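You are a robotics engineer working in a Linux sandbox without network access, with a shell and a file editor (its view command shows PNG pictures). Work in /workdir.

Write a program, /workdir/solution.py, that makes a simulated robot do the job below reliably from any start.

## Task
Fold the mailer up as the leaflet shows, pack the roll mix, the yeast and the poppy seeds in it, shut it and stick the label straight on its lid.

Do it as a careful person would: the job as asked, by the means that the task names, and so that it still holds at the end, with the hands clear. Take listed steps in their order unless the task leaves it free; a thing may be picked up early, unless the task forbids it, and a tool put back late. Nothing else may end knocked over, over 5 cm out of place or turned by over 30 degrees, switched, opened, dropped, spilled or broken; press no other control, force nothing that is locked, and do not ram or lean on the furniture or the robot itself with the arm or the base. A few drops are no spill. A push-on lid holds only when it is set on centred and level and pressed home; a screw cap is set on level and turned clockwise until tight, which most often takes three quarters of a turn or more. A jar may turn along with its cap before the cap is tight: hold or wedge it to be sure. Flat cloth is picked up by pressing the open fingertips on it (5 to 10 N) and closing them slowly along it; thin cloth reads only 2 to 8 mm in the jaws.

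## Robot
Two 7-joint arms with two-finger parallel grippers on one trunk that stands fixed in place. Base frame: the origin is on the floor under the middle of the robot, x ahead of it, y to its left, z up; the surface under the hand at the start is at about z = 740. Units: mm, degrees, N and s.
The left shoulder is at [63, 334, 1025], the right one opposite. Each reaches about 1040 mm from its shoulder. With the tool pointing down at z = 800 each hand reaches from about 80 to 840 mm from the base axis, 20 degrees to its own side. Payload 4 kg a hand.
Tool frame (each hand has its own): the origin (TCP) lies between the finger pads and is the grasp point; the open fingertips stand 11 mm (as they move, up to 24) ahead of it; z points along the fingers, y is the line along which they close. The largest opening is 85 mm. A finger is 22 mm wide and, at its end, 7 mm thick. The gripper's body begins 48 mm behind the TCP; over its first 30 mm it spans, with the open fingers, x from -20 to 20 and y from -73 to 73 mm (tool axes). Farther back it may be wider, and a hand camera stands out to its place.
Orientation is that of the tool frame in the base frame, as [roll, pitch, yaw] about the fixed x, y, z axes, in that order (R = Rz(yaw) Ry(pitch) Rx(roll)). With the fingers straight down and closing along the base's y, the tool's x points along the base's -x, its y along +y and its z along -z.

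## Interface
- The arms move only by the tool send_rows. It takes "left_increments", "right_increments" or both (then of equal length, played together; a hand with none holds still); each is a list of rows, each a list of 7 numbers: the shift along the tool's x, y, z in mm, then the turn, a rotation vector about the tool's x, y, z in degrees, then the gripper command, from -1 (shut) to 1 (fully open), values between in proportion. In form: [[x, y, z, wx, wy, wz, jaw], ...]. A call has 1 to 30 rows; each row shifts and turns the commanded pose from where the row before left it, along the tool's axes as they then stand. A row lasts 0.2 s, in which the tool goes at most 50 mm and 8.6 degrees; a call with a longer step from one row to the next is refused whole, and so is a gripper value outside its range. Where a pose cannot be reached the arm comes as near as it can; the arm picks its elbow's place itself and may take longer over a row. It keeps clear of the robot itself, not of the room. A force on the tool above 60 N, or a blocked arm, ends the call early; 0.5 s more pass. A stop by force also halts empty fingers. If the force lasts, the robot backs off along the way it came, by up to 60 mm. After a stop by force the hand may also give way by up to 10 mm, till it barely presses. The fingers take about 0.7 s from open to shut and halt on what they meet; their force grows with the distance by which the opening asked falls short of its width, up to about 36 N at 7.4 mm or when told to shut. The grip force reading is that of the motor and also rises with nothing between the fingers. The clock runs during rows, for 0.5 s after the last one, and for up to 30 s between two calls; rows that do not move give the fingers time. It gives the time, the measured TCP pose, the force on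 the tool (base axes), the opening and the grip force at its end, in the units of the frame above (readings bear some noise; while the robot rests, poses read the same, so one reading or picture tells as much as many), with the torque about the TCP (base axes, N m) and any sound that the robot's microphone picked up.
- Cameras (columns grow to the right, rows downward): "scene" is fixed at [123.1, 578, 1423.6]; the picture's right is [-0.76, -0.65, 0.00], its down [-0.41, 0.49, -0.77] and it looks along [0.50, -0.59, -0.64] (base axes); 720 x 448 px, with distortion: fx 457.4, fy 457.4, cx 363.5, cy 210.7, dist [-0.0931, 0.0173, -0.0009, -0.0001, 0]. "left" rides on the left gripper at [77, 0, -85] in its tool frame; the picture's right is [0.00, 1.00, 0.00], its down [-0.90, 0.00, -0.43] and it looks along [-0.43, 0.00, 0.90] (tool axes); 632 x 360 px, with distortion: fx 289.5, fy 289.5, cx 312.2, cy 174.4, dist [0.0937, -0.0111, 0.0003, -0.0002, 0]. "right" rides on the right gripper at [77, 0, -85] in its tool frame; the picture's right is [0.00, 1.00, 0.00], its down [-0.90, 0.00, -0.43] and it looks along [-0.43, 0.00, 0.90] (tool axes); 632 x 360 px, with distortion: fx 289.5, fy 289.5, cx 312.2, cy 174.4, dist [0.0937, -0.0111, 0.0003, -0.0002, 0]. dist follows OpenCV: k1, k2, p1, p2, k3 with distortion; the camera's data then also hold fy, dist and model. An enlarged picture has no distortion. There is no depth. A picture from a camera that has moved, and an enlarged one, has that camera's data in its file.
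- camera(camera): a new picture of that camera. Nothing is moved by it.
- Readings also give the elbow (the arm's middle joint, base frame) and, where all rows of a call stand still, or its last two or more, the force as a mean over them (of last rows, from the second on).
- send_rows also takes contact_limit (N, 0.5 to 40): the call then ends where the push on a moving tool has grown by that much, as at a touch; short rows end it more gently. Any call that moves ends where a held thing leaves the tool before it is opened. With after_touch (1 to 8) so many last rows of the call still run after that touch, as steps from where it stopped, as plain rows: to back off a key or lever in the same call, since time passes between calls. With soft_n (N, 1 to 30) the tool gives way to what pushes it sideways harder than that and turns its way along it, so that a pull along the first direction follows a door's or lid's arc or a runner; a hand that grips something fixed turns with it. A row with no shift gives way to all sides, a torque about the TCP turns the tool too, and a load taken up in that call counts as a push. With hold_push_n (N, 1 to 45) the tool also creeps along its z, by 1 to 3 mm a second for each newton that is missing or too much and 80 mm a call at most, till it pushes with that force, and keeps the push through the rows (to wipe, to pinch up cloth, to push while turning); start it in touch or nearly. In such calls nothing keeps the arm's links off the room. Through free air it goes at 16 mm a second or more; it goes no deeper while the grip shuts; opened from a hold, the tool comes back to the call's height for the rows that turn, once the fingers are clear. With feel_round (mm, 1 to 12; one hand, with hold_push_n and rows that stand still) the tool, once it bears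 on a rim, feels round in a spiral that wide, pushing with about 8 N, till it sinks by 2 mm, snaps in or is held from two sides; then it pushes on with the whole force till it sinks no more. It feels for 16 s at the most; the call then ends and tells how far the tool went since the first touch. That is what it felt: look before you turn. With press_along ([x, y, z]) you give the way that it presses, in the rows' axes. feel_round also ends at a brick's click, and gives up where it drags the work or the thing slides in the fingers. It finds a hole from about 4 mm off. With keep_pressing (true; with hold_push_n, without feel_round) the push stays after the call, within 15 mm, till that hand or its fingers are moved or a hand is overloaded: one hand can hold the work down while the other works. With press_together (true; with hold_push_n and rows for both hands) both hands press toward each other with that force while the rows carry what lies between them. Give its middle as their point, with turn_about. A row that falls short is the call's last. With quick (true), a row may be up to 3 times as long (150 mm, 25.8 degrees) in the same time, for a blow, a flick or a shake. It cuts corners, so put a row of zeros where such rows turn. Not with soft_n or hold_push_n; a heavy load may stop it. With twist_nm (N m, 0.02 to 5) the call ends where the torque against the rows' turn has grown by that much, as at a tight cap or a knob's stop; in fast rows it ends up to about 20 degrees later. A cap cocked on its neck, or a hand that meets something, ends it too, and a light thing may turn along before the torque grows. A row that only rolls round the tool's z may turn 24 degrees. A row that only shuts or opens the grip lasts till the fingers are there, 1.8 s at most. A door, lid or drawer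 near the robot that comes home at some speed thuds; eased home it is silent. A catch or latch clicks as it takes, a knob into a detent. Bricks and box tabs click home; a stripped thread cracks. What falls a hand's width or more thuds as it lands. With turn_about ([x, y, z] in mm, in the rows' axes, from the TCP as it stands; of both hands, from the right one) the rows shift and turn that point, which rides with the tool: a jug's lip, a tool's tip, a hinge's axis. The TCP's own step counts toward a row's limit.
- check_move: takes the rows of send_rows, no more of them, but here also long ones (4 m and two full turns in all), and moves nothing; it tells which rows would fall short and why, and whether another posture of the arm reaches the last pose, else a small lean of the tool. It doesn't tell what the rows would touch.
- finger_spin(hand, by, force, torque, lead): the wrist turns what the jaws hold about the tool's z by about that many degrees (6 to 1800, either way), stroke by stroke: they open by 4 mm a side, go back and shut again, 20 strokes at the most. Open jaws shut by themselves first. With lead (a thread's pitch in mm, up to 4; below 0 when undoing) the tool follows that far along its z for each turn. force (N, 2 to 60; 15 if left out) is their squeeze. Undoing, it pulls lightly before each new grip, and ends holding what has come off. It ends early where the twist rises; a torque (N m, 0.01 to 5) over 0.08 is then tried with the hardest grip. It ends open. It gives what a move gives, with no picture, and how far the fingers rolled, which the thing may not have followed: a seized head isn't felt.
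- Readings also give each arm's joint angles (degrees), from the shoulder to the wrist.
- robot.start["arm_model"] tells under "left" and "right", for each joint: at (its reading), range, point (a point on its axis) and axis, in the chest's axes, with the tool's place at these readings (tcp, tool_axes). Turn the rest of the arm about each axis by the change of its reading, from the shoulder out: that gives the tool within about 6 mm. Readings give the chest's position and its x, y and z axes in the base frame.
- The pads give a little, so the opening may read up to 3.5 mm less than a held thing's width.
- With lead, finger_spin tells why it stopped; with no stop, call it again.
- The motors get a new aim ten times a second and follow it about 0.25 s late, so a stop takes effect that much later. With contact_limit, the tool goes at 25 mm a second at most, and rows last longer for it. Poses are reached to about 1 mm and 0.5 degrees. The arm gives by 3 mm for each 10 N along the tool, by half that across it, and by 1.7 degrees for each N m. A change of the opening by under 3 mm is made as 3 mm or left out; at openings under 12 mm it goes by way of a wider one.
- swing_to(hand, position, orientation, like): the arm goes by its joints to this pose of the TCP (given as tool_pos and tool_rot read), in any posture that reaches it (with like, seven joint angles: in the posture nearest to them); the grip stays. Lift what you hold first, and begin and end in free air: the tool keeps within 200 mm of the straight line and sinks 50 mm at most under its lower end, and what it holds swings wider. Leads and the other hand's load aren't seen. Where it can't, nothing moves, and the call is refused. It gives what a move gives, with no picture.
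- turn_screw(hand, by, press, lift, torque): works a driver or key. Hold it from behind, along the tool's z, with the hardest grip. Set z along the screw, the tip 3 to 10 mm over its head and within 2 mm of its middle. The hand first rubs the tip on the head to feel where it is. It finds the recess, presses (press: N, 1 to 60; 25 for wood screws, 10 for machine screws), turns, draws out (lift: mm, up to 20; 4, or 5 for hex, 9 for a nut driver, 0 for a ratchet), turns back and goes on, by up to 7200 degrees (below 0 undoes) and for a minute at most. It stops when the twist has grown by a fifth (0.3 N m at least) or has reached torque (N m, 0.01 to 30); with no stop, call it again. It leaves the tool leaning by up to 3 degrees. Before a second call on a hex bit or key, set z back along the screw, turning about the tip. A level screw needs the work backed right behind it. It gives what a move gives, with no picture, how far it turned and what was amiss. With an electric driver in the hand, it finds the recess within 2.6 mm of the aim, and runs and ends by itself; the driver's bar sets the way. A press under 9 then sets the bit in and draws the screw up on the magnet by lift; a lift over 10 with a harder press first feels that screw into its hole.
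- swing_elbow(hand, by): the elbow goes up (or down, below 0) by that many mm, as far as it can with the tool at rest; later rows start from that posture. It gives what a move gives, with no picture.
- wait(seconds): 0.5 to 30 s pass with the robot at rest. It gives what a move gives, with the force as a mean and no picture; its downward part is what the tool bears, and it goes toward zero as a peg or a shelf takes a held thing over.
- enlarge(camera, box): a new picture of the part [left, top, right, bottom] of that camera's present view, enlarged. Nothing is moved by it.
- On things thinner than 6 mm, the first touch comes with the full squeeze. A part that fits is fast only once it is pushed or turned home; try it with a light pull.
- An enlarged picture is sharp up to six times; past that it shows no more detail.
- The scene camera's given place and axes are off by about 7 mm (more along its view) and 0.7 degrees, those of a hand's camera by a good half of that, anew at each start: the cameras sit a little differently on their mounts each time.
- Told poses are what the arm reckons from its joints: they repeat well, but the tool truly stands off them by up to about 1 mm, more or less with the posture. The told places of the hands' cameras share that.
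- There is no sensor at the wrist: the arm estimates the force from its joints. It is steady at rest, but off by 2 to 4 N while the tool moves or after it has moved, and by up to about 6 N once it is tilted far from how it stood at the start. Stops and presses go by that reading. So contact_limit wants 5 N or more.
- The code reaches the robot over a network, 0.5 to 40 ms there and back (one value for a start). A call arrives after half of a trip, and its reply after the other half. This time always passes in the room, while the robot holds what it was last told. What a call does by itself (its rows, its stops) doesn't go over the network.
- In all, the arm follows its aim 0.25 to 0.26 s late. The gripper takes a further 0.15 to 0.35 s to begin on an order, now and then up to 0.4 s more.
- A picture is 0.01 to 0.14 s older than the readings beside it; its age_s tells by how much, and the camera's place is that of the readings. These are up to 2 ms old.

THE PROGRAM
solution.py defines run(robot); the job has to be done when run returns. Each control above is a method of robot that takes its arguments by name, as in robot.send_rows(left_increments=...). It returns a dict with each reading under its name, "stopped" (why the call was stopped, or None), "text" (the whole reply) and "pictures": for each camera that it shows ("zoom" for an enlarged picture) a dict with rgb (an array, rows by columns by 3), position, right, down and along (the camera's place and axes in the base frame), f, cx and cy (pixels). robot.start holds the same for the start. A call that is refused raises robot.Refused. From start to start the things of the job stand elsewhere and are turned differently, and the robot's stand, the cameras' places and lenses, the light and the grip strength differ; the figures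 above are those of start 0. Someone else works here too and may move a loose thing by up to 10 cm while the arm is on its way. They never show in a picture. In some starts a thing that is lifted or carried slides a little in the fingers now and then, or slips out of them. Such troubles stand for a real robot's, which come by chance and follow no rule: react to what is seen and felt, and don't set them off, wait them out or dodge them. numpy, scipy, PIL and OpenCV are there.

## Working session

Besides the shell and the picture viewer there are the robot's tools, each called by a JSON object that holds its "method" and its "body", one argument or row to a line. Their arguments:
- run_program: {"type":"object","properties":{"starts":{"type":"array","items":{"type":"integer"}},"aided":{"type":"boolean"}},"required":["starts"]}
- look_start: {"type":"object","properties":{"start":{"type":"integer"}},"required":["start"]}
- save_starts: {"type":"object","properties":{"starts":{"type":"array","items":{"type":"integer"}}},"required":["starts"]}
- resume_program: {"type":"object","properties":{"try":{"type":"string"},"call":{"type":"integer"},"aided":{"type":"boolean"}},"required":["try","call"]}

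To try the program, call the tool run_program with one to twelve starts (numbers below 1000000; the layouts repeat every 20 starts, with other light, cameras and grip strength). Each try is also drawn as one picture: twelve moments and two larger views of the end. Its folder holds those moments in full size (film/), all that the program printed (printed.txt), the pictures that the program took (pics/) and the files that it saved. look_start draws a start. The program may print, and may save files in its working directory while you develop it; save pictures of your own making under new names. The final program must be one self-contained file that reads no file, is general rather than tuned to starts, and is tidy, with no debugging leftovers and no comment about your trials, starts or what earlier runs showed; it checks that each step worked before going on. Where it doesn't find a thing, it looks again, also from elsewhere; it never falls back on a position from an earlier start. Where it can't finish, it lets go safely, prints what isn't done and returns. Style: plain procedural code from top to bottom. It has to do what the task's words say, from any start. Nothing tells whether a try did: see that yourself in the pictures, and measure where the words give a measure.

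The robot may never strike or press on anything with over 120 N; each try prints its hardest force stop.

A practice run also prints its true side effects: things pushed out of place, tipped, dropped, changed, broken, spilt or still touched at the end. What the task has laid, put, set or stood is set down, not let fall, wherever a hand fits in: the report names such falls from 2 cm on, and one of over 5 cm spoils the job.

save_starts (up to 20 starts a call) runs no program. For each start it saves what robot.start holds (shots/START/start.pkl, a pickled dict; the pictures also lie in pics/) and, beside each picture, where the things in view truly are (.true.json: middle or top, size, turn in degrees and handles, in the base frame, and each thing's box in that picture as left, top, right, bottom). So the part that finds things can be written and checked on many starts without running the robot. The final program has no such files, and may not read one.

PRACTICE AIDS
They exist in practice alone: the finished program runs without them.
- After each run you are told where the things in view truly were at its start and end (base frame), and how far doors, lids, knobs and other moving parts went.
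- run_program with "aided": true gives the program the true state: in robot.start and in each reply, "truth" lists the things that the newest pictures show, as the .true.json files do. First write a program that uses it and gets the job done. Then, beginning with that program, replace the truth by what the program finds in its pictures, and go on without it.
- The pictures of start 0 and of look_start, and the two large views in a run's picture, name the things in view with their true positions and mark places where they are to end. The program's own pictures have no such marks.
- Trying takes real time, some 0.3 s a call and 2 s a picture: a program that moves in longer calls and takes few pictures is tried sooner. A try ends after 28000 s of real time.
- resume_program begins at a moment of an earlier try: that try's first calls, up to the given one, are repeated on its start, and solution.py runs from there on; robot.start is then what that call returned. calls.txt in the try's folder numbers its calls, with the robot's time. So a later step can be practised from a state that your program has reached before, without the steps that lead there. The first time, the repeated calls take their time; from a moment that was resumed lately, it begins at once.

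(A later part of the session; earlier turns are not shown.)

```bash
cd /workdir; ls runs | tail -20; wc -l dev/*.py
```

```text
059_start113
060_start108
060_start112
060_start113
060_start114
060_start116
060_start117
060_start118
060_start119
061_start113
061_start119
062_start119
063_start113
063_start117
063_start119
063_start121
063_start123
063_start125
063_start129
063_start135
    30 dev/colours.py
   316 dev/core.py
    94 dev/devtools.py
    51 dev/dry.py
     6 dev/e1.py
     6 dev/e1_full.py
   296 dev/fold.py
    37 dev/geo.py
    23 dev/grip.py
     5 dev/head.py
   169 dev/label.py
     8 dev/layouts.py
   122 dev/lib0.py
    55 dev/main.py
    73 dev/model.py
    12 dev/mont.py
    38 dev/offline.py
   222 dev/pack.py
   121 dev/place.py
   394 dev/see.py
    93 dev/shut.py
     2 dev/sub.py
    19 dev/top.py
    11 dev/undef.py
    13 dev/unused.py
     7 dev/v.py
  2223 total
```

```bash
cd /workdir; cat runs/063_start135/log.txt | tail -80; cat dev/pack.py
```

```text
823 find p66 roll mix [514.4 405.8  73.9] s=0.88 m=0.72 d=0.5 err [-0.6 -2.2] -0 z16 tilt 0
828 between -21
832 find p68 roll mix [515.3 409.4  74.2] s=0.90 m=0.83 d=0.7 err [0.3 1.4] 0 z16 tilt 0
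837 find p69 roll mix [514.6 405.6  73.8] s=0.87 m=0.73 d=0.5 err [-0.4 -2.4] -0 z16 tilt 0
842 between -18
846 find p71 roll mix [515.2 408.7  74. ] s=0.91 m=0.83 d=0.9 err [0.2 0.7] -0 z16 tilt 0
852 find p72 roll mix [514.5 405.3  73.9] s=0.88 m=0.73 d=0.5 err [-0.5 -2.7] -0 z16 tilt 0
856 between -21
860 find p74 roll mix [515.6 409.8  74.1] s=0.89 m=0.83 d=0.7 err [0.6 1.8] 0 z16 tilt 0
866 find p75 roll mix [514.2 405.1  73.8] s=0.87 m=0.73 d=0.5 err [-0.8 -2.9] -0 z16 tilt 0
871 between -15
875 find p77 roll mix [515.2 409.9  74. ] s=0.90 m=0.83 d=0.7 err [0.2 1.9] 0 z16 tilt 0
881 find p78 roll mix [514.6 405.4  74. ] s=0.87 m=0.73 d=0.5 err [-0.4 -2.6] -0 z16 tilt 0
885 between -18
889 find p80 roll mix [515.1 408.7  74. ] s=0.90 m=0.83 d=0.8 err [0.1 0.7] 0 z16 tilt 0
895 find p81 roll mix [514.7 405.6  73.8] s=0.88 m=0.72 d=0.5 err [-0.3 -2.4] -0 z16 tilt 0
900 between -18
904 find p83 roll mix [515.3 409.3  74.2] s=0.90 m=0.83 d=0.7 err [0.3 1.3] 0 z16 tilt 0
910 find p84 roll mix [514.6 405.6  73.9] s=0.88 m=0.73 d=0.5 err [-0.4 -2.4] -0 z16 tilt 0
914 between -21
918 find p86 roll mix [515.2 409.6  74. ] s=0.89 m=0.83 d=0.7 err [0.2 1.6] -0 z16 tilt 0
924 find p87 roll mix [514.4 405.4  73.9] s=0.87 m=0.73 d=0.5 err [-0.6 -2.6] -0 z16 tilt 0
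928 between -18
928 FAILED ['File "solution.py", line 1753, in run', 'File "solution.py", line 1442, in pack', 'File "solution.py", line 1416, in put_in', "raise Failed(f'the {name} cannot be put into the tray')", '<run_path>.Failed: the roll mix cannot be put into the tray']
928 failed R 215,-20,241 f -1,1,-0 L -383,32,24 f 2,1,0 | LBE=90 | -0,-1,1 0 0
941 look p89 BAD m=1.00 at [464.  23. -93.] err [ 0.5 -0.7  0.2] F=91~4/89 B=89~4/89
943 look p90 m=0.96 at [464.  23. -93.] err [ 0.9 -0.8  0.1] F=91~2/89 B=89~0/89
948 find p91 roll mix [515.2 408.7  74. ] s=0.90 m=0.83 d=0.8 err [0.2 0.7] 0 z16 tilt 0
954 find p92 roll mix [514.6 405.5  73.8] s=0.87 m=0.72 d=0.5 err [-0.4 -2.5] -0 z16 tilt 0
959 between -15
963 find p94 roll mix [515.3 409.5  74.1] s=0.90 m=0.83 d=0.7 err [0.3 1.5] 0 z16 tilt 0
968 find p95 roll mix [514.6 405.8  74.1] s=0.87 m=0.73 d=0.5 err [-0.4 -2.2] 0 z16 tilt 0
973 between -18
977 find p97 roll mix [515.3 409.   73.8] s=0.90 m=0.83 d=0.8 err [0.3 1. ] -0 z16 tilt 0
983 find p98 roll mix [514.3 405.2  73.8] s=0.88 m=0.73 d=0.5 err [-0.7 -2.8] -0 z16 tilt 0
988 between -15
992 find p100 roll mix [515.5 409.3  73.9] s=0.90 m=0.83 d=0.8 err [0.5 1.3] -0 z16 tilt 0
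998 find p101 roll mix [514.4 405.5  73.8] s=0.87 m=0.73 d=0.5 err [-0.6 -2.5] -0 z16 tilt 0
1002 between -18
1006 find p103 roll mix [515.2 409.5  74.1] s=0.90 m=0.83 d=0.7 err [0.2 1.5] 0 z16 tilt 0
1012 find p104 roll mix [514.5 405.7  73.8] s=0.88 m=0.73 d=0.5 err [-0.5 -2.3] -0 z16 tilt 0
1016 between -21
1020 find p106 roll mix [515.1 408.1  74. ] s=0.90 m=0.98 d=0.8 err [0.1 0.1] 0 z16 tilt 0
1026 find p107 roll mix [514.6 405.8  73.9] s=0.88 m=0.72 d=0.5 err [-0.4 -2.2] -0 z16 tilt 0
1031 between -18
1035 find p109 roll mix [515.5 409.5  74.3] s=0.91 m=0.83 d=0.7 err [0.5 1.5] 0 z16 tilt 0
1041 find p110 roll mix [514.6 405.8  73.8] s=0.87 m=0.73 d=0.5 err [-0.4 -2.2] -0 z16 tilt 0
1045 between -21
1049 find p112 roll mix [515.  408.6  73.9] s=0.90 m=0.83 d=0.8 err [0.  0.6] -0 z16 tilt 0
1055 find p113 roll mix [514.3 405.5  73.9] s=0.88 m=0.72 d=0.5 err [-0.7 -2.5] -0 z16 tilt 0
1060 between -18
1060 FAILED ['File "solution.py", line 1753, in run', 'File "solution.py", line 1442, in pack', 'File "solution.py", line 1416, in put_in', "raise Failed(f'the {name} cannot be put into the tray')", '<run_path>.Failed: the roll mix cannot be put into the tray']
1060 failed R 215,-20,242 f -1,3,-1 L -384,29,25 f -0,1,-0 |  | -1,-1,1 0 0
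1072 look p115 m=0.97 at [464.  23. -93.] err [ 0.2 -1.8  0.1] F=92~1/89 B=89~4/89
1075 find p116 roll mix [514.9 408.1  74. ] s=0.90 m=1.00 d=0.9 err [-0.1  0.1] 0 z16 tilt 0
1082 find p117 roll mix [514.6 405.4  73.9] s=0.87 m=0.72 d=0.5 err [-0.4 -2.6] -0 z16 tilt 0
1086 between -18
1090 find p119 roll mix [515.4 409.4  74.2] s=0.90 m=0.83 d=0.7 err [0.4 1.4] 0 z16 tilt 0
1096 find p120 roll mix [514.7 405.7  73.9] s=0.87 m=0.73 d=0.5 err [-0.3 -2.3] -0 z16 tilt 0
1101 between -18
1104 find p122 roll mix [515.3 409.   73.9] s=0.89 m=0.83 d=0.8 err [0.3 1. ] -0 z16 tilt 0
1110 find p123 roll mix [514.6 405.6  73.8] s=0.88 m=0.72 d=0.5 err [-0.4 -2.4] -0 z16 tilt 0
1115 between -18
1119 find p125 roll mix [515.3 409.2  73.9] s=0.89 m=0.83 d=0.8 err [0.3 1.2] -0 z16 tilt 0
1125 find p126 roll mix [514.6 405.6  73.7] s=0.88 m=0.73 d=0.5 err [-0.4 -2.4] -0 z16 tilt 0
1129 between -21
1133 find p128 roll mix [515.4 409.5  73.8] s=0.90 m=0.83 d=0.8 err [0.4 1.5] -0 z16 tilt 0
1139 find p129 roll mix [514.7 405.2  73.9] s=0.86 m=0.73 d=0.5 err [-0.3 -2.8] -0 z16 tilt 0
1144 between -15
1148 find p131 roll mix [515.3 409.8  74. ] s=0.90 m=0.83 d=0.8 err [0.3 1.8] -0 z16 tilt 0
1154 find p132 roll mix [514.4 405.5  73.9] s=0.87 m=0.73 d=0.5 err [-0.6 -2.5] -0 z16 tilt 0
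1158 between -15
1162 find p134 roll mix [515.1 409.2  74.4] s=0.90 m=0.83 d=0.8 err [0.1 1.2] 0 z16 tilt 0
1168 find p135 roll mix [514.5 405.6  73.8] s=0.87 m=0.73 d=0.5 err [-0.5 -2.4] -0 z16 tilt 0
1173 between -21
1177 find p137 roll mix [515.2 409.   74.3] s=0.90 m=0.83 d=0.8 err [0.2 1. ] 0 z16 tilt 0
1183 find p138 roll mix [514.6 405.5  73.8] s=0.87 m=0.73 d=0.5 err [-0.4 -2.5] -0 z16 tilt 0
1187 between -18
1187 FAILED ['File "solution.py", line 1753, in run', 'File "solution.py", line 1442, in pack', 'File "solution.py", line 1416, in put_in', "raise Failed(f'the {name} cannot be put into the tray')", '<run_path>.Failed: the roll mix cannot be put into the tray']
1187 failed R 215,-19,245 f -2,2,-0 L -385,31,25 f 1,1,0 |  | -2,-0,1 0 0


# ---------------------------------------------------------------- packing

# Each pack's size, the width that the jaws close on, and where it is laid in the mailer.
PACKS = {'roll mix': ((100, 52, 32), 52, (-25, 2)), 'yeast': ((60, 40, 20), 60, (23, 26)), 'poppy seeds': ((60, 40, 20), 60, (23, -24))}
# The part of the floor that each may take up and still leave room for the next ones, the wings and the tuck flap.
BERTHS = {'roll mix': ((-85, -54), (13, 64)), 'yeast': ((-85, -1), (85, 64)), 'poppy seeds': ((-85, -54), (85, 64))}
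PITCH = 15


def pack_shape(name):
    return box_shape(*PACKS[name][0])


def find_pack(name, pictures, allowed=True):
    return find(pictures, name, pack_shape(name), range(-90, 90, 6), allowed)


def seek_pack(name):
    """Look for a pack where it last lay, then all over the table."""
    places = [state['packs'][name]] + [to_world([u, v, 0]) for u, v in ((-260, 0), (-260, 200), (-440, 200), (-440, 0), (0, 0))]
    for place in places:
        if place is not None:
            place = find_pack(name, [look_down(-1, place)], state['bare'] & (GRID[0] > state['edge']) & around(place, 170))
        if place is not None:
            state['packs'][name] = place
            return place
    raise Failed(f'the {name} is not found')


def pack_corners(name):
    """A pack's plan in the mailer's frame."""
    return (placed(pack_shape(name)[0], state['packs'][name]) - state['origin']) @ state['frame'][:, :2]


def in_tray(name):
    return np.all(abs(pack_corners(name).mean(0)) < [90, 58])


def in_berth(name):
    low, high = BERTHS[name]
    return np.all((pack_corners(name) > low) & (pack_corners(name) < high))


def pack_grip(name, middle, heading, lift=0):
    """The hand's pose on a pack that lies on the table, with its camera toward a heading."""
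    size, width, _ = PACKS[name]
    axes = turn(Z, heading) @ stance(X, PITCH, 0)
    return vec(*middle[:2], state['table'] + size[2] - 12 + lift) - axes @ spot(axes, width), axes


def packing_heading():
    return mailer_pose()[2] - 90


def grip_heading(name, place, route):
    """Of the headings at which the jaws fit a pack, the one that best suits the arm and keeps the camera clear."""
    size, width, _ = PACKS[name]
    home, shape = packing_heading(), present_shape()
    room = clearance(state['bare'] > footprint(shape[shape[..., 2].max(1) > 100], mailer_pose()))

    def worth(heading):
        camera = on_grid(vec(*place[:2], 0) + turn(Z, heading) @ vec(110, 0, 0))
        margin = best_swivel(-1, [pack_grip(name, place, heading)] + route(place, heading))[1]
        return min(margin, 12) + min(sample(room, camera[None, None])[0, 0], 45) / 4 - abs(heading - home) / 40

    return max(home + wrap(place[2] + 90 * (width == size[0]) - home, 180) + vec(-180, 0, 180), key=worth)


def free_place(name, taken):
    """The nearest place for a pack outside an area that has room round it."""
    place = state['packs'][name]
    room = clearance(state['bare'] > (taken | packs_footprint(15, name) | (GRID[0] < max(state['edge'], 250))))
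    worth = 10 * np.minimum(room, np.hypot(*PACKS[name][0][:2]) / 2 + 14) - np.hypot(GRID[0] - place[0], GRID[1] - place[1])
    best = (worth - 3 * np.maximum(np.hypot(GRID[0] - 60, GRID[1] - 330) - 580, 0)).argmax()
    return vec(GRID[0].flat[best], GRID[1].flat[best], place[2])


def draw_clear(name):
    """Draw a pack that the fingers cannot get round away from its neighbours, under a fingertip."""
    place, target = state['packs'][name], free_place(name, footprint(present_shape(), mailer_pose(), 35))
    axes = upright(state['aim'][-1][1])
    top = vec(*place[:2], state['table'] + PACKS[name][0][2]) - axes @ spot(axes), axes
    state['jaw'][-1] = 0
    move(-1, above(top, 120))
    move(-1, above(top, 3), contact_limit=8)
    press_down(8, -1)
    shift(-1, (target - place) * 1.1, step=8)
    state['packs'][name] = target


def reach_pack(name, route):
    """Bring the open fingers down round a pack; returns the hand's heading, or None if the pack is not between them."""
    place = state['packs'][name]
    heading = grip_heading(name, place, route)
    turn_hand(-1, PACKS[name][1] + (8 if in_tray(name) else 18), pack_grip(name, place, heading), *route(place, heading))
    move(-1, in_reach(-1, pack_grip(name, place, heading, 260)), in_reach(-1, pack_grip(name, place, heading, 75)))
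    closer = find_pack(name, [photograph(-1)], around(place, 20))
    if closer is None or abs(wrap(closer[2] - place[2], 180)) > 15:
        return None
    heading += wrap(closer[2] - place[2], 180)
    place = state['packs'][name] = closer
    if not move(-1, pack_grip(name, place, heading, 45), pack_grip(name, place, heading), contact_limit=8):
        if np.hypot(*(seek_pack(name) - place)[:2]) < 10 and not in_tray(name):
            draw_clear(name)
        return None
    picture, along = photograph(-1), turn(Z, heading)[:, 0]
    off = max(range(-48, 49, 3), key=lambda off: agreement([picture], name, placed(pack_shape(name), place + along * off)))
    note('between', off)  # DEV
    return heading if abs(off) <= 6 else None


def carry(name, *poses, **options):
    """Move with a pack in the fingers; if it slips out, note where, and return False."""
    if move(-1, *poses, carrying=True, **options) and opening(-1) > PACKS[name][1] - 1.8:
        return True
    where('lost', name, 'left', 'scene')  # DEV
    state['packs'][name] = vec(*measured(-1)[0][:2], 0)
    return False


def pick_up(name, route):
    """Pick a pack up and carry it along a route; returns whether it has arrived."""
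    heading = reach_pack(name, route)
    if heading is None:
        return False
    place = state['packs'][name]
    set_jaw(-1, PACKS[name][1] - 3)
    note('grip', name, round(heading), opening(-1), state['reply']['left_grip_force'])  # DEV
    return carry(name, pack_grip(name, place, heading, 10), step=5) and carry(name, *route(place, heading), step=30)


def set_down(name, lift):
    """Lower a pack that is so high over the floor until it stands, and let go of it; returns False if it meets something first."""
    start = state['aim'][-1]
    move(-1, above(start, -lift - 1), step=5, contact_limit=6, carrying=True)
    log('laid')  # DEV
    if opening(-1) > PACKS[name][1] - 1.8 and start[0][2] - measured(-1)[0][2] < lift - 14:
        return not carry(name, start, step=15)
    state['packs'][name] = vec(*(start[0] + start[1] @ spot(start[1], PACKS[name][1]))[:2], 0)
    set_jaw(-1, PACKS[name][1] + 6)
    return True


def set_aside(name, taken):
    """Move a pack to the nearest free place outside an area."""
    def route(place, heading):
        return [pack_grip(name, middle, heading, 40) for middle in (place, free_place(name, taken))]

    for _ in range(5):
        seek_pack(name)
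        if name not in packs_within(taken):
            return
        if pick_up(name, route):
            check(set_down(name, 40), f'the {name} cannot be set down')
    raise Failed(f'the {name} cannot be moved out of the way')


def watch_tray():
    """The right hand's camera keeps the tray in view while the left hand packs it."""
    hover(1, (to_world([215, -20, 265]), upright(state['aim'][1][1])))
    if not look(1):
        view(1)
        move(1, (to_world([215, -20, 265]), state['aim'][1][1]))


def put_in(name):
    u, v = PACKS[name][2]

    def route(place, heading):
        """The hand turns well away from the lid's wing, or above the walls if the pack lies in or by the tray."""
        home, lies = packing_heading(), to_mailer(vec(*place[:2], 0))
        if lies[0] > -190 and lies[1] < 70:
            return [pack_grip(name, place, heading, 74), pack_grip(name, to_world([min(lies[0], u), v, 0]), home, 74)]
        aside, beside = to_world([min(lies[0], -290), lies[1], 0]), to_world([-290, v, 0])
        return [pack_grip(name, place, heading, 40)] + [
            pack_grip(name, aside + (beside - aside) * k, heading + (home - heading) * k, 40) for k in np.linspace(0, 1, 6)]

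    for _ in range(8):
        seek_pack(name)
        if in_berth(name):
            return
        if not pick_up(name, route):
            continue
        for _ in range(3):
            watch_tray()
            over = [to_world([min(max(tip(-1)[0], -190), u), v, 0]), to_world([u, v, 0])]
            if not carry(name, *[pack_grip(name, point, packing_heading(), 74) for point in over], step=30) or set_down(name, 71):
                break
        else:
            raise Failed(f'the {name} does not go down into the tray')
    raise Failed(f'the {name} cannot be put into the tray')


def push_roll_mix():
    """Slide the roll mix to the left, with the tray held: far enough for the small packs, but not under the lid's wing."""
    axes = stance(-Y, -8, -PITCH)
    for _ in range(3):
        if pack_corners('roll mix')[:, 0].max() < -15:
            return
        set_to_work(-1, 'rim', 0, at([22, 2, 16], axes))
        move(-1, at([22, 2, 160], axes), at([22, 2, 60], axes))
        check(move(-1, at([22, 2, 16], axes), contact_limit=8), 'there is no room for a finger beside the roll mix')
        move(-1, at([-6.5, 2, 16], axes), at([6, 2, 16], axes), step=10)
        release()
        state['packs']['roll mix'] = vec(*to_world([-48, 2, 0])[:2], 0)
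        watch_tray()
        seek_pack('roll mix')
    raise Failed('the roll mix does not slide aside')


def pack(name):
    release()
    park(-1)
    if state['aim'][1][1][:, 0] @ state['frame'][:, 0] < 0.9:
        turn_hand(1, 62, hold_pose(1, 'rim'))
    watch_tray()
    put_in(name)
    if name == 'roll mix':
        push_roll_mix()
    where('packed', name, 'left')  # DEV
```

```bash
cd /workdir; cat dev/core.py
```

```text
import re

import numpy as np
import cv2
from scipy.optimize import least_squares
from scipy.spatial.transform import Rotation

X, Y, Z = np.eye(3)
HANDS = {1: 'right', -1: 'left'}
JOINT_LIMITS = np.array([175, 126, 175, 145, 175, 117, 175.])
CAMERA = np.array([77, 0, -85.])
state = {}


class Failed(Exception):
    """A step did not work."""


class OutOfReach(Failed):
    """An arm's joints came to their ends."""


def check(condition, trouble):
    if not condition:
        raise Failed(trouble)


def vec(*values):
    return np.array(values, float)


def unit(v):
    v = np.asarray(v, float)
    return v / np.linalg.norm(v)


def turn(axis, degrees):
    return Rotation.from_rotvec(unit(axis) * np.radians(degrees)).as_matrix()


def sin(degrees):
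    return np.sin(np.radians(degrees))


def cos(degrees):
    return np.cos(np.radians(degrees))


def wrap(degrees, period=360):
    return (degrees + period / 2) % period - period / 2


# ---------------------------------------------------------------- the arms

def measured(s):
    reply, name = state['reply'], HANDS[s]
    return (np.array(reply[name + '_tool_pos'], float),
            Rotation.from_euler('xyz', reply[name + '_tool_rot'], degrees=True).as_matrix())


def force(s):
    return np.array(state['reply'][HANDS[s] + '_wrist_force'], float)


def opening(s):
    return state['reply'][HANDS[s] + '_gripper_width']


def begin(robot):
    state.clear()
    state.update(robot=robot, reply=robot.start, table=740.0, clicks=0, surveys=0, overloads=0)
    state.update(hold=None, raised=set(), creases={}, packs={})
    state['mount'] = {s: np.zeros(6) for s in HANDS}
    state['aim'] = {s: measured(s) for s in HANDS}
    state['jaw'] = {s: float(np.clip(opening(s), 0, 85)) for s in HANDS}
    set_mailer(0, 0, 0)


def tip_length(width):
    """How far the fingertips stand ahead of the tool's origin at an opening."""
    return np.sqrt(57.5 ** 2 - (width / 2 - 5.5) ** 2) - 33.2


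def blend(a, b, k):
    swing = Rotation.from_matrix(a[1].T @ b[1]).as_rotvec()
    return a[0] + (b[0] - a[0]) * k, a[1] @ Rotation.from_rotvec(swing * k).as_matrix()


def row_count(a, b, step, angle):
    swing = np.degrees(Rotation.from_matrix(a[1].T @ b[1]).magnitude())
    return int(np.ceil(max(1, np.linalg.norm(b[0] - a[0]) / step, swing / angle) - 1e-6))


def send(tracks, carrying=False, **options):
    """Play one pose per row. A hand without a track gets rows that stand still, so that it keeps its push.

    Returns False if a touch that was asked for ended the move or if a carried thing was lost."""
    count = max(len(track) for track in tracks.values())
    tracks = {s: tracks.get(s, [state['aim'][s]] * count) for s in HANDS}
    first = 0
    while first < count:
        rows, last = {}, min(count, first + 30)
        for s, name in HANDS.items():
            rows[name + '_increments'] = [
                [*(a[1].T @ (b[0] - a[0])).round(5).tolist(),
                 *Rotation.from_matrix(a[1].T @ b[1]).as_rotvec(degrees=True).round(5).tolist(), state['jaw'][s] / 42.5 - 1]
                for a, b in zip([state['aim'][s]] + tracks[s][first:last], tracks[s][first:last])]
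        reply = state['reply'] = state['robot'].send_rows(**rows, **options)
        trace(reply, tracks)  # DEV
        state['clicks'] += sum(line.count('click') for line in reply['text'].splitlines() if line.startswith('heard'))
        why = reply['stopped'] or ('out of reach' if 'out of reach' in reply['text'] else None)
        if why is None:
            state['aim'].update({s: tracks[s][last - 1] for s in HANDS})
            first = last
            continue
        for s in HANDS:
            if np.linalg.norm(force(s)) < 15 or 'limit' in why:
                state['aim'][s] = measured(s)
        if 'as much as was asked' in why or ('left the tool' in why and carrying):
            return False
        state['overloads'] += 'limit' in why
        check('left the tool' in why or why == 'out of reach', 'an arm was stopped: ' + why)
        first = min(count - 1, first + int(re.search(r'row (\d+)', reply['stopped'] or reply['text']).group(1)) - 1)
        if why == 'out of reach':
            for s, name in HANDS.items():
                if name + ' hand out of reach' in reply['text']:
                    state['aim'][s] = measured(s)
                    if row_count(measured(s), tracks[s][first], 12, 3.5) > 1:
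                        raise OutOfReach(f'the {name} hand cannot reach a pose')
            first += 1
        if first < count and not move_both({s: [tracks[s][first]] for s in HANDS}, step=30, carrying=carrying, **options):
            return False
        first += 1
    return True


def move_both(ways, step=40, angle=8, **options):
    """Take each hand through its list of poses; the lists are equally long and played together."""
    tracks = {s: [] for s in ways}
    for i in range(len(next(iter(ways.values())))):
        starts = {s: ways[s][i - 1] if i else state['aim'][s] for s in ways}
        count = max(row_count(starts[s], ways[s][i], step, angle) for s in ways)
        for s in ways:
            tracks[s] += [blend(starts[s], ways[s][i], (k + 1) / count) for k in range(count)]
    return send(tracks, **options)


def move(s, *poses, **options):
    return move_both({s: poses}, **options)


def shift(s, by, **options):
    position, axes = state['aim'][s]
    return move(s, (position + by, axes), **options)


def stay(seconds):
    return send({1: [state['aim'][1]] * max(1, round(seconds / 0.2))})


def set_jaw(s, width):
    state['jaw'][s] = float(width)
    stay(1.2)


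def posture(s, pose, swivel):
    """Joint angles for a tool pose with the elbow swung outward by so many degrees, or None."""
    position, axes = pose
    shoulder = vec(60, -330 * s, 1025)
    wrist = position - 309.5 * axes[:, 2]
    span = np.linalg.norm(wrist - shoulder)
    if not 235 < span < 730:
        return None
    line = (wrist - shoulder) / span
    along = (420.8 ** 2 - 314.3 ** 2 + span ** 2) / (2 * span)
    elbow = shoulder + along * line + np.sqrt(420.8 ** 2 - along ** 2) * (turn(line, s * swivel) @ unit(Z - line * line[2]))
    frame, angles = np.eye(3), []
    for link in (elbow - shoulder, wrist - elbow, axes[:, 2]):
        x, y, z = frame.T @ unit(link)
        about_z, about_y = np.degrees(np.arctan2(y, x)), np.degrees(np.arccos(np.clip(z, -1, 1)))
        frame = frame @ turn(Z, about_z) @ turn(Y, about_y)
        angles += [about_z, about_y]
    x, y, _ = -frame.T @ axes[:, 0]
    return vec(*angles, np.degrees(np.arctan2(y, x))) * [s, 1, -s, 1, -s, 1, -s]


def best_swivel(s, poses):
    """The elbow's place that keeps the joints farthest from their ends through these poses, and that margin."""
    best = (-np.inf, 20, -180)
    for swivel in range(-20, 71, 10):
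        joints = [posture(s, pose, swivel) for pose in poses]
        if any(q is None for q in joints):
            continue
        margin = (JOINT_LIMITS - np.abs(np.unwrap(joints, period=360, axis=0))).min()
        best = max(best, (min(margin, 20) - 0.2 * abs(swivel - 20), swivel, margin))
    return best[1:]


def in_reach(s, pose):
    """The pose, drawn toward the shoulder if the arm is too short for it."""
    position, axes = pose
    span = position - 309.5 * axes[:, 2] - vec(60, -330 * s, 1025)
    level = np.hypot(*span[:2])
    return position - span * [1, 1, 0] * max(0, 1 - np.sqrt(700 ** 2 - span[2] ** 2) / level), axes


def swing(s, *poses):
    """Go by the joints to the first pose, in a posture that also suits the others."""
    position, axes = poses[0]
    like = posture(s, poses[0], best_swivel(s, poses)[0])
    check(like is not None, 'a pose is out of reach')
    state['reply'] = state['robot'].swing_to(
        hand=HANDS[s], position=position.tolist(), like=like.tolist(),
        orientation=Rotation.from_matrix(axes).as_euler('xyz', degrees=True).tolist())
    trace(state['reply'], None, f'swing {s} {best_swivel(s, poses)}' if best_swivel(s, poses)[1] < 8 else None)  # DEV
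    state['aim'][s] = poses[0]


# ---------------------------------------------------------------- poses in the mailer's frame
# u points to the mailer's right, v to its back (the lid), z up; the origin is on the table under the base's middle.

def set_mailer(x, y, yaw):
    state['origin'], state['frame'] = vec(x, y, state['table']), turn(Z, yaw)


def mailer_pose():
    return vec(*state['origin'][:2], np.degrees(np.arctan2(state['frame'][1, 0], state['frame'][0, 0])))


def to_world(point):
    return state['origin'] + state['frame'] @ np.asarray(point, float)


def to_mailer(point):
    return state['frame'].T @ (point - state['origin'])


def stance(camera, lean_u=0, lean_v=0):
    """Tool axes: the hand leans from its fingertips toward +u and +v by these angles, its camera stands out that way."""
    z = -unit([np.tan(np.radians(lean_u)), np.tan(np.radians(lean_v)), 1])
    x = unit(np.asarray(camera, float) - z * (z @ camera))
    return np.column_stack([x, np.cross(z, x), z])


def spot(axes, width=0, lead=None, pad=None):
    """A point of the fingertips in the tool's frame: their middle, the middle of the outer edge that leads
    in a direction, or the end of the pad that faces a direction."""
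    point = vec(0, 0, tip_length(width))
    if lead is not None:
        x, y, _ = axes.T @ np.asarray(lead, float)
        point += [11 * np.sign(x), 0, 0] if abs(x) > abs(y) else [0, (7 + width / 2) * np.sign(y), 0]
    if pad is not None:
        point[1] -= width / 2 * np.sign(axes[:, 1] @ pad)
    return point


def at(point, axes, width=0, **which):
    world = state['frame'] @ axes
    return to_world(point) - world @ spot(axes, width, **which), world


def tip(s, width=0, **which):
    position, axes = measured(s)
    return to_mailer(position + axes @ spot(state['frame'].T @ axes, width, **which))


def park_pose(s, axes):
    return vec(400, np.clip(state['origin'][1] - s * 330, -520, 520), state['table'] + 290), upright(axes)


def park(s):
    position, axes = state['aim'][s]
    rest = park_pose(s, axes)
    try:
        move(s, (vec(*position[:2], max(position[2], state['table'] + 210)), axes), rest)
    except OutOfReach:
        swing(s, rest)


def upright(axes):
    """The tool's axes when it points straight down with its camera toward the same side."""
    return stance(axes[:, 0] * [1, 1, 0])


def move_in_frame(s, by, **options):
    return shift(s, state['frame'] @ np.asarray(by, float), **options)


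def above(pose, height):
    return pose[0] + Z * height, pose[1]


def press_down(newtons, *hands):
    """Press the fingertips, which stand just over the work, straight down on it."""
    stay(0.4)
    free = {s: force(s) for s in hands}
    inward = {s: unit((vec(60, -330 * s, 0) - state['aim'][s][0]) * [1, 1, 0]) for s in hands}
    steps = {s: -Z * (4 + newtons / 6) + inward[s] * newtons / 20 for s in hands}
    for _ in range(7):
        move_both({s: [(state['aim'][s][0] + steps[s], state['aim'][s][1])] for s in hands}, step=5)
        loads = {s: force(s) - free[s] for s in hands}
        if all(abs(newtons - load[2]) < 3 and np.hypot(*load[:2]) < 3 for load in loads.values()):
            return
        for s, load in loads.items():
            depth = np.clip((newtons - load[2]) / 2.2, -8, 9)
            steps[s] = -Z * depth + inward[s] * depth * 0.3 + load * [0.25, 0.25, 0]


def rise(height, *hands):
    """Take hands straight up until their fingertips are this far over the table."""
    ways = {}
    for s in hands:
        position, axes = measured(s)[0], state['aim'][s][1]
        lacking = state['table'] + height - (position + axes @ spot(axes, state['jaw'][s]))[2]
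        ways[s] = [(position + Z * min(5, max(lacking, 0)), axes), (position + Z * max(lacking, 0), axes)]
    move_both(ways, step=30)
```

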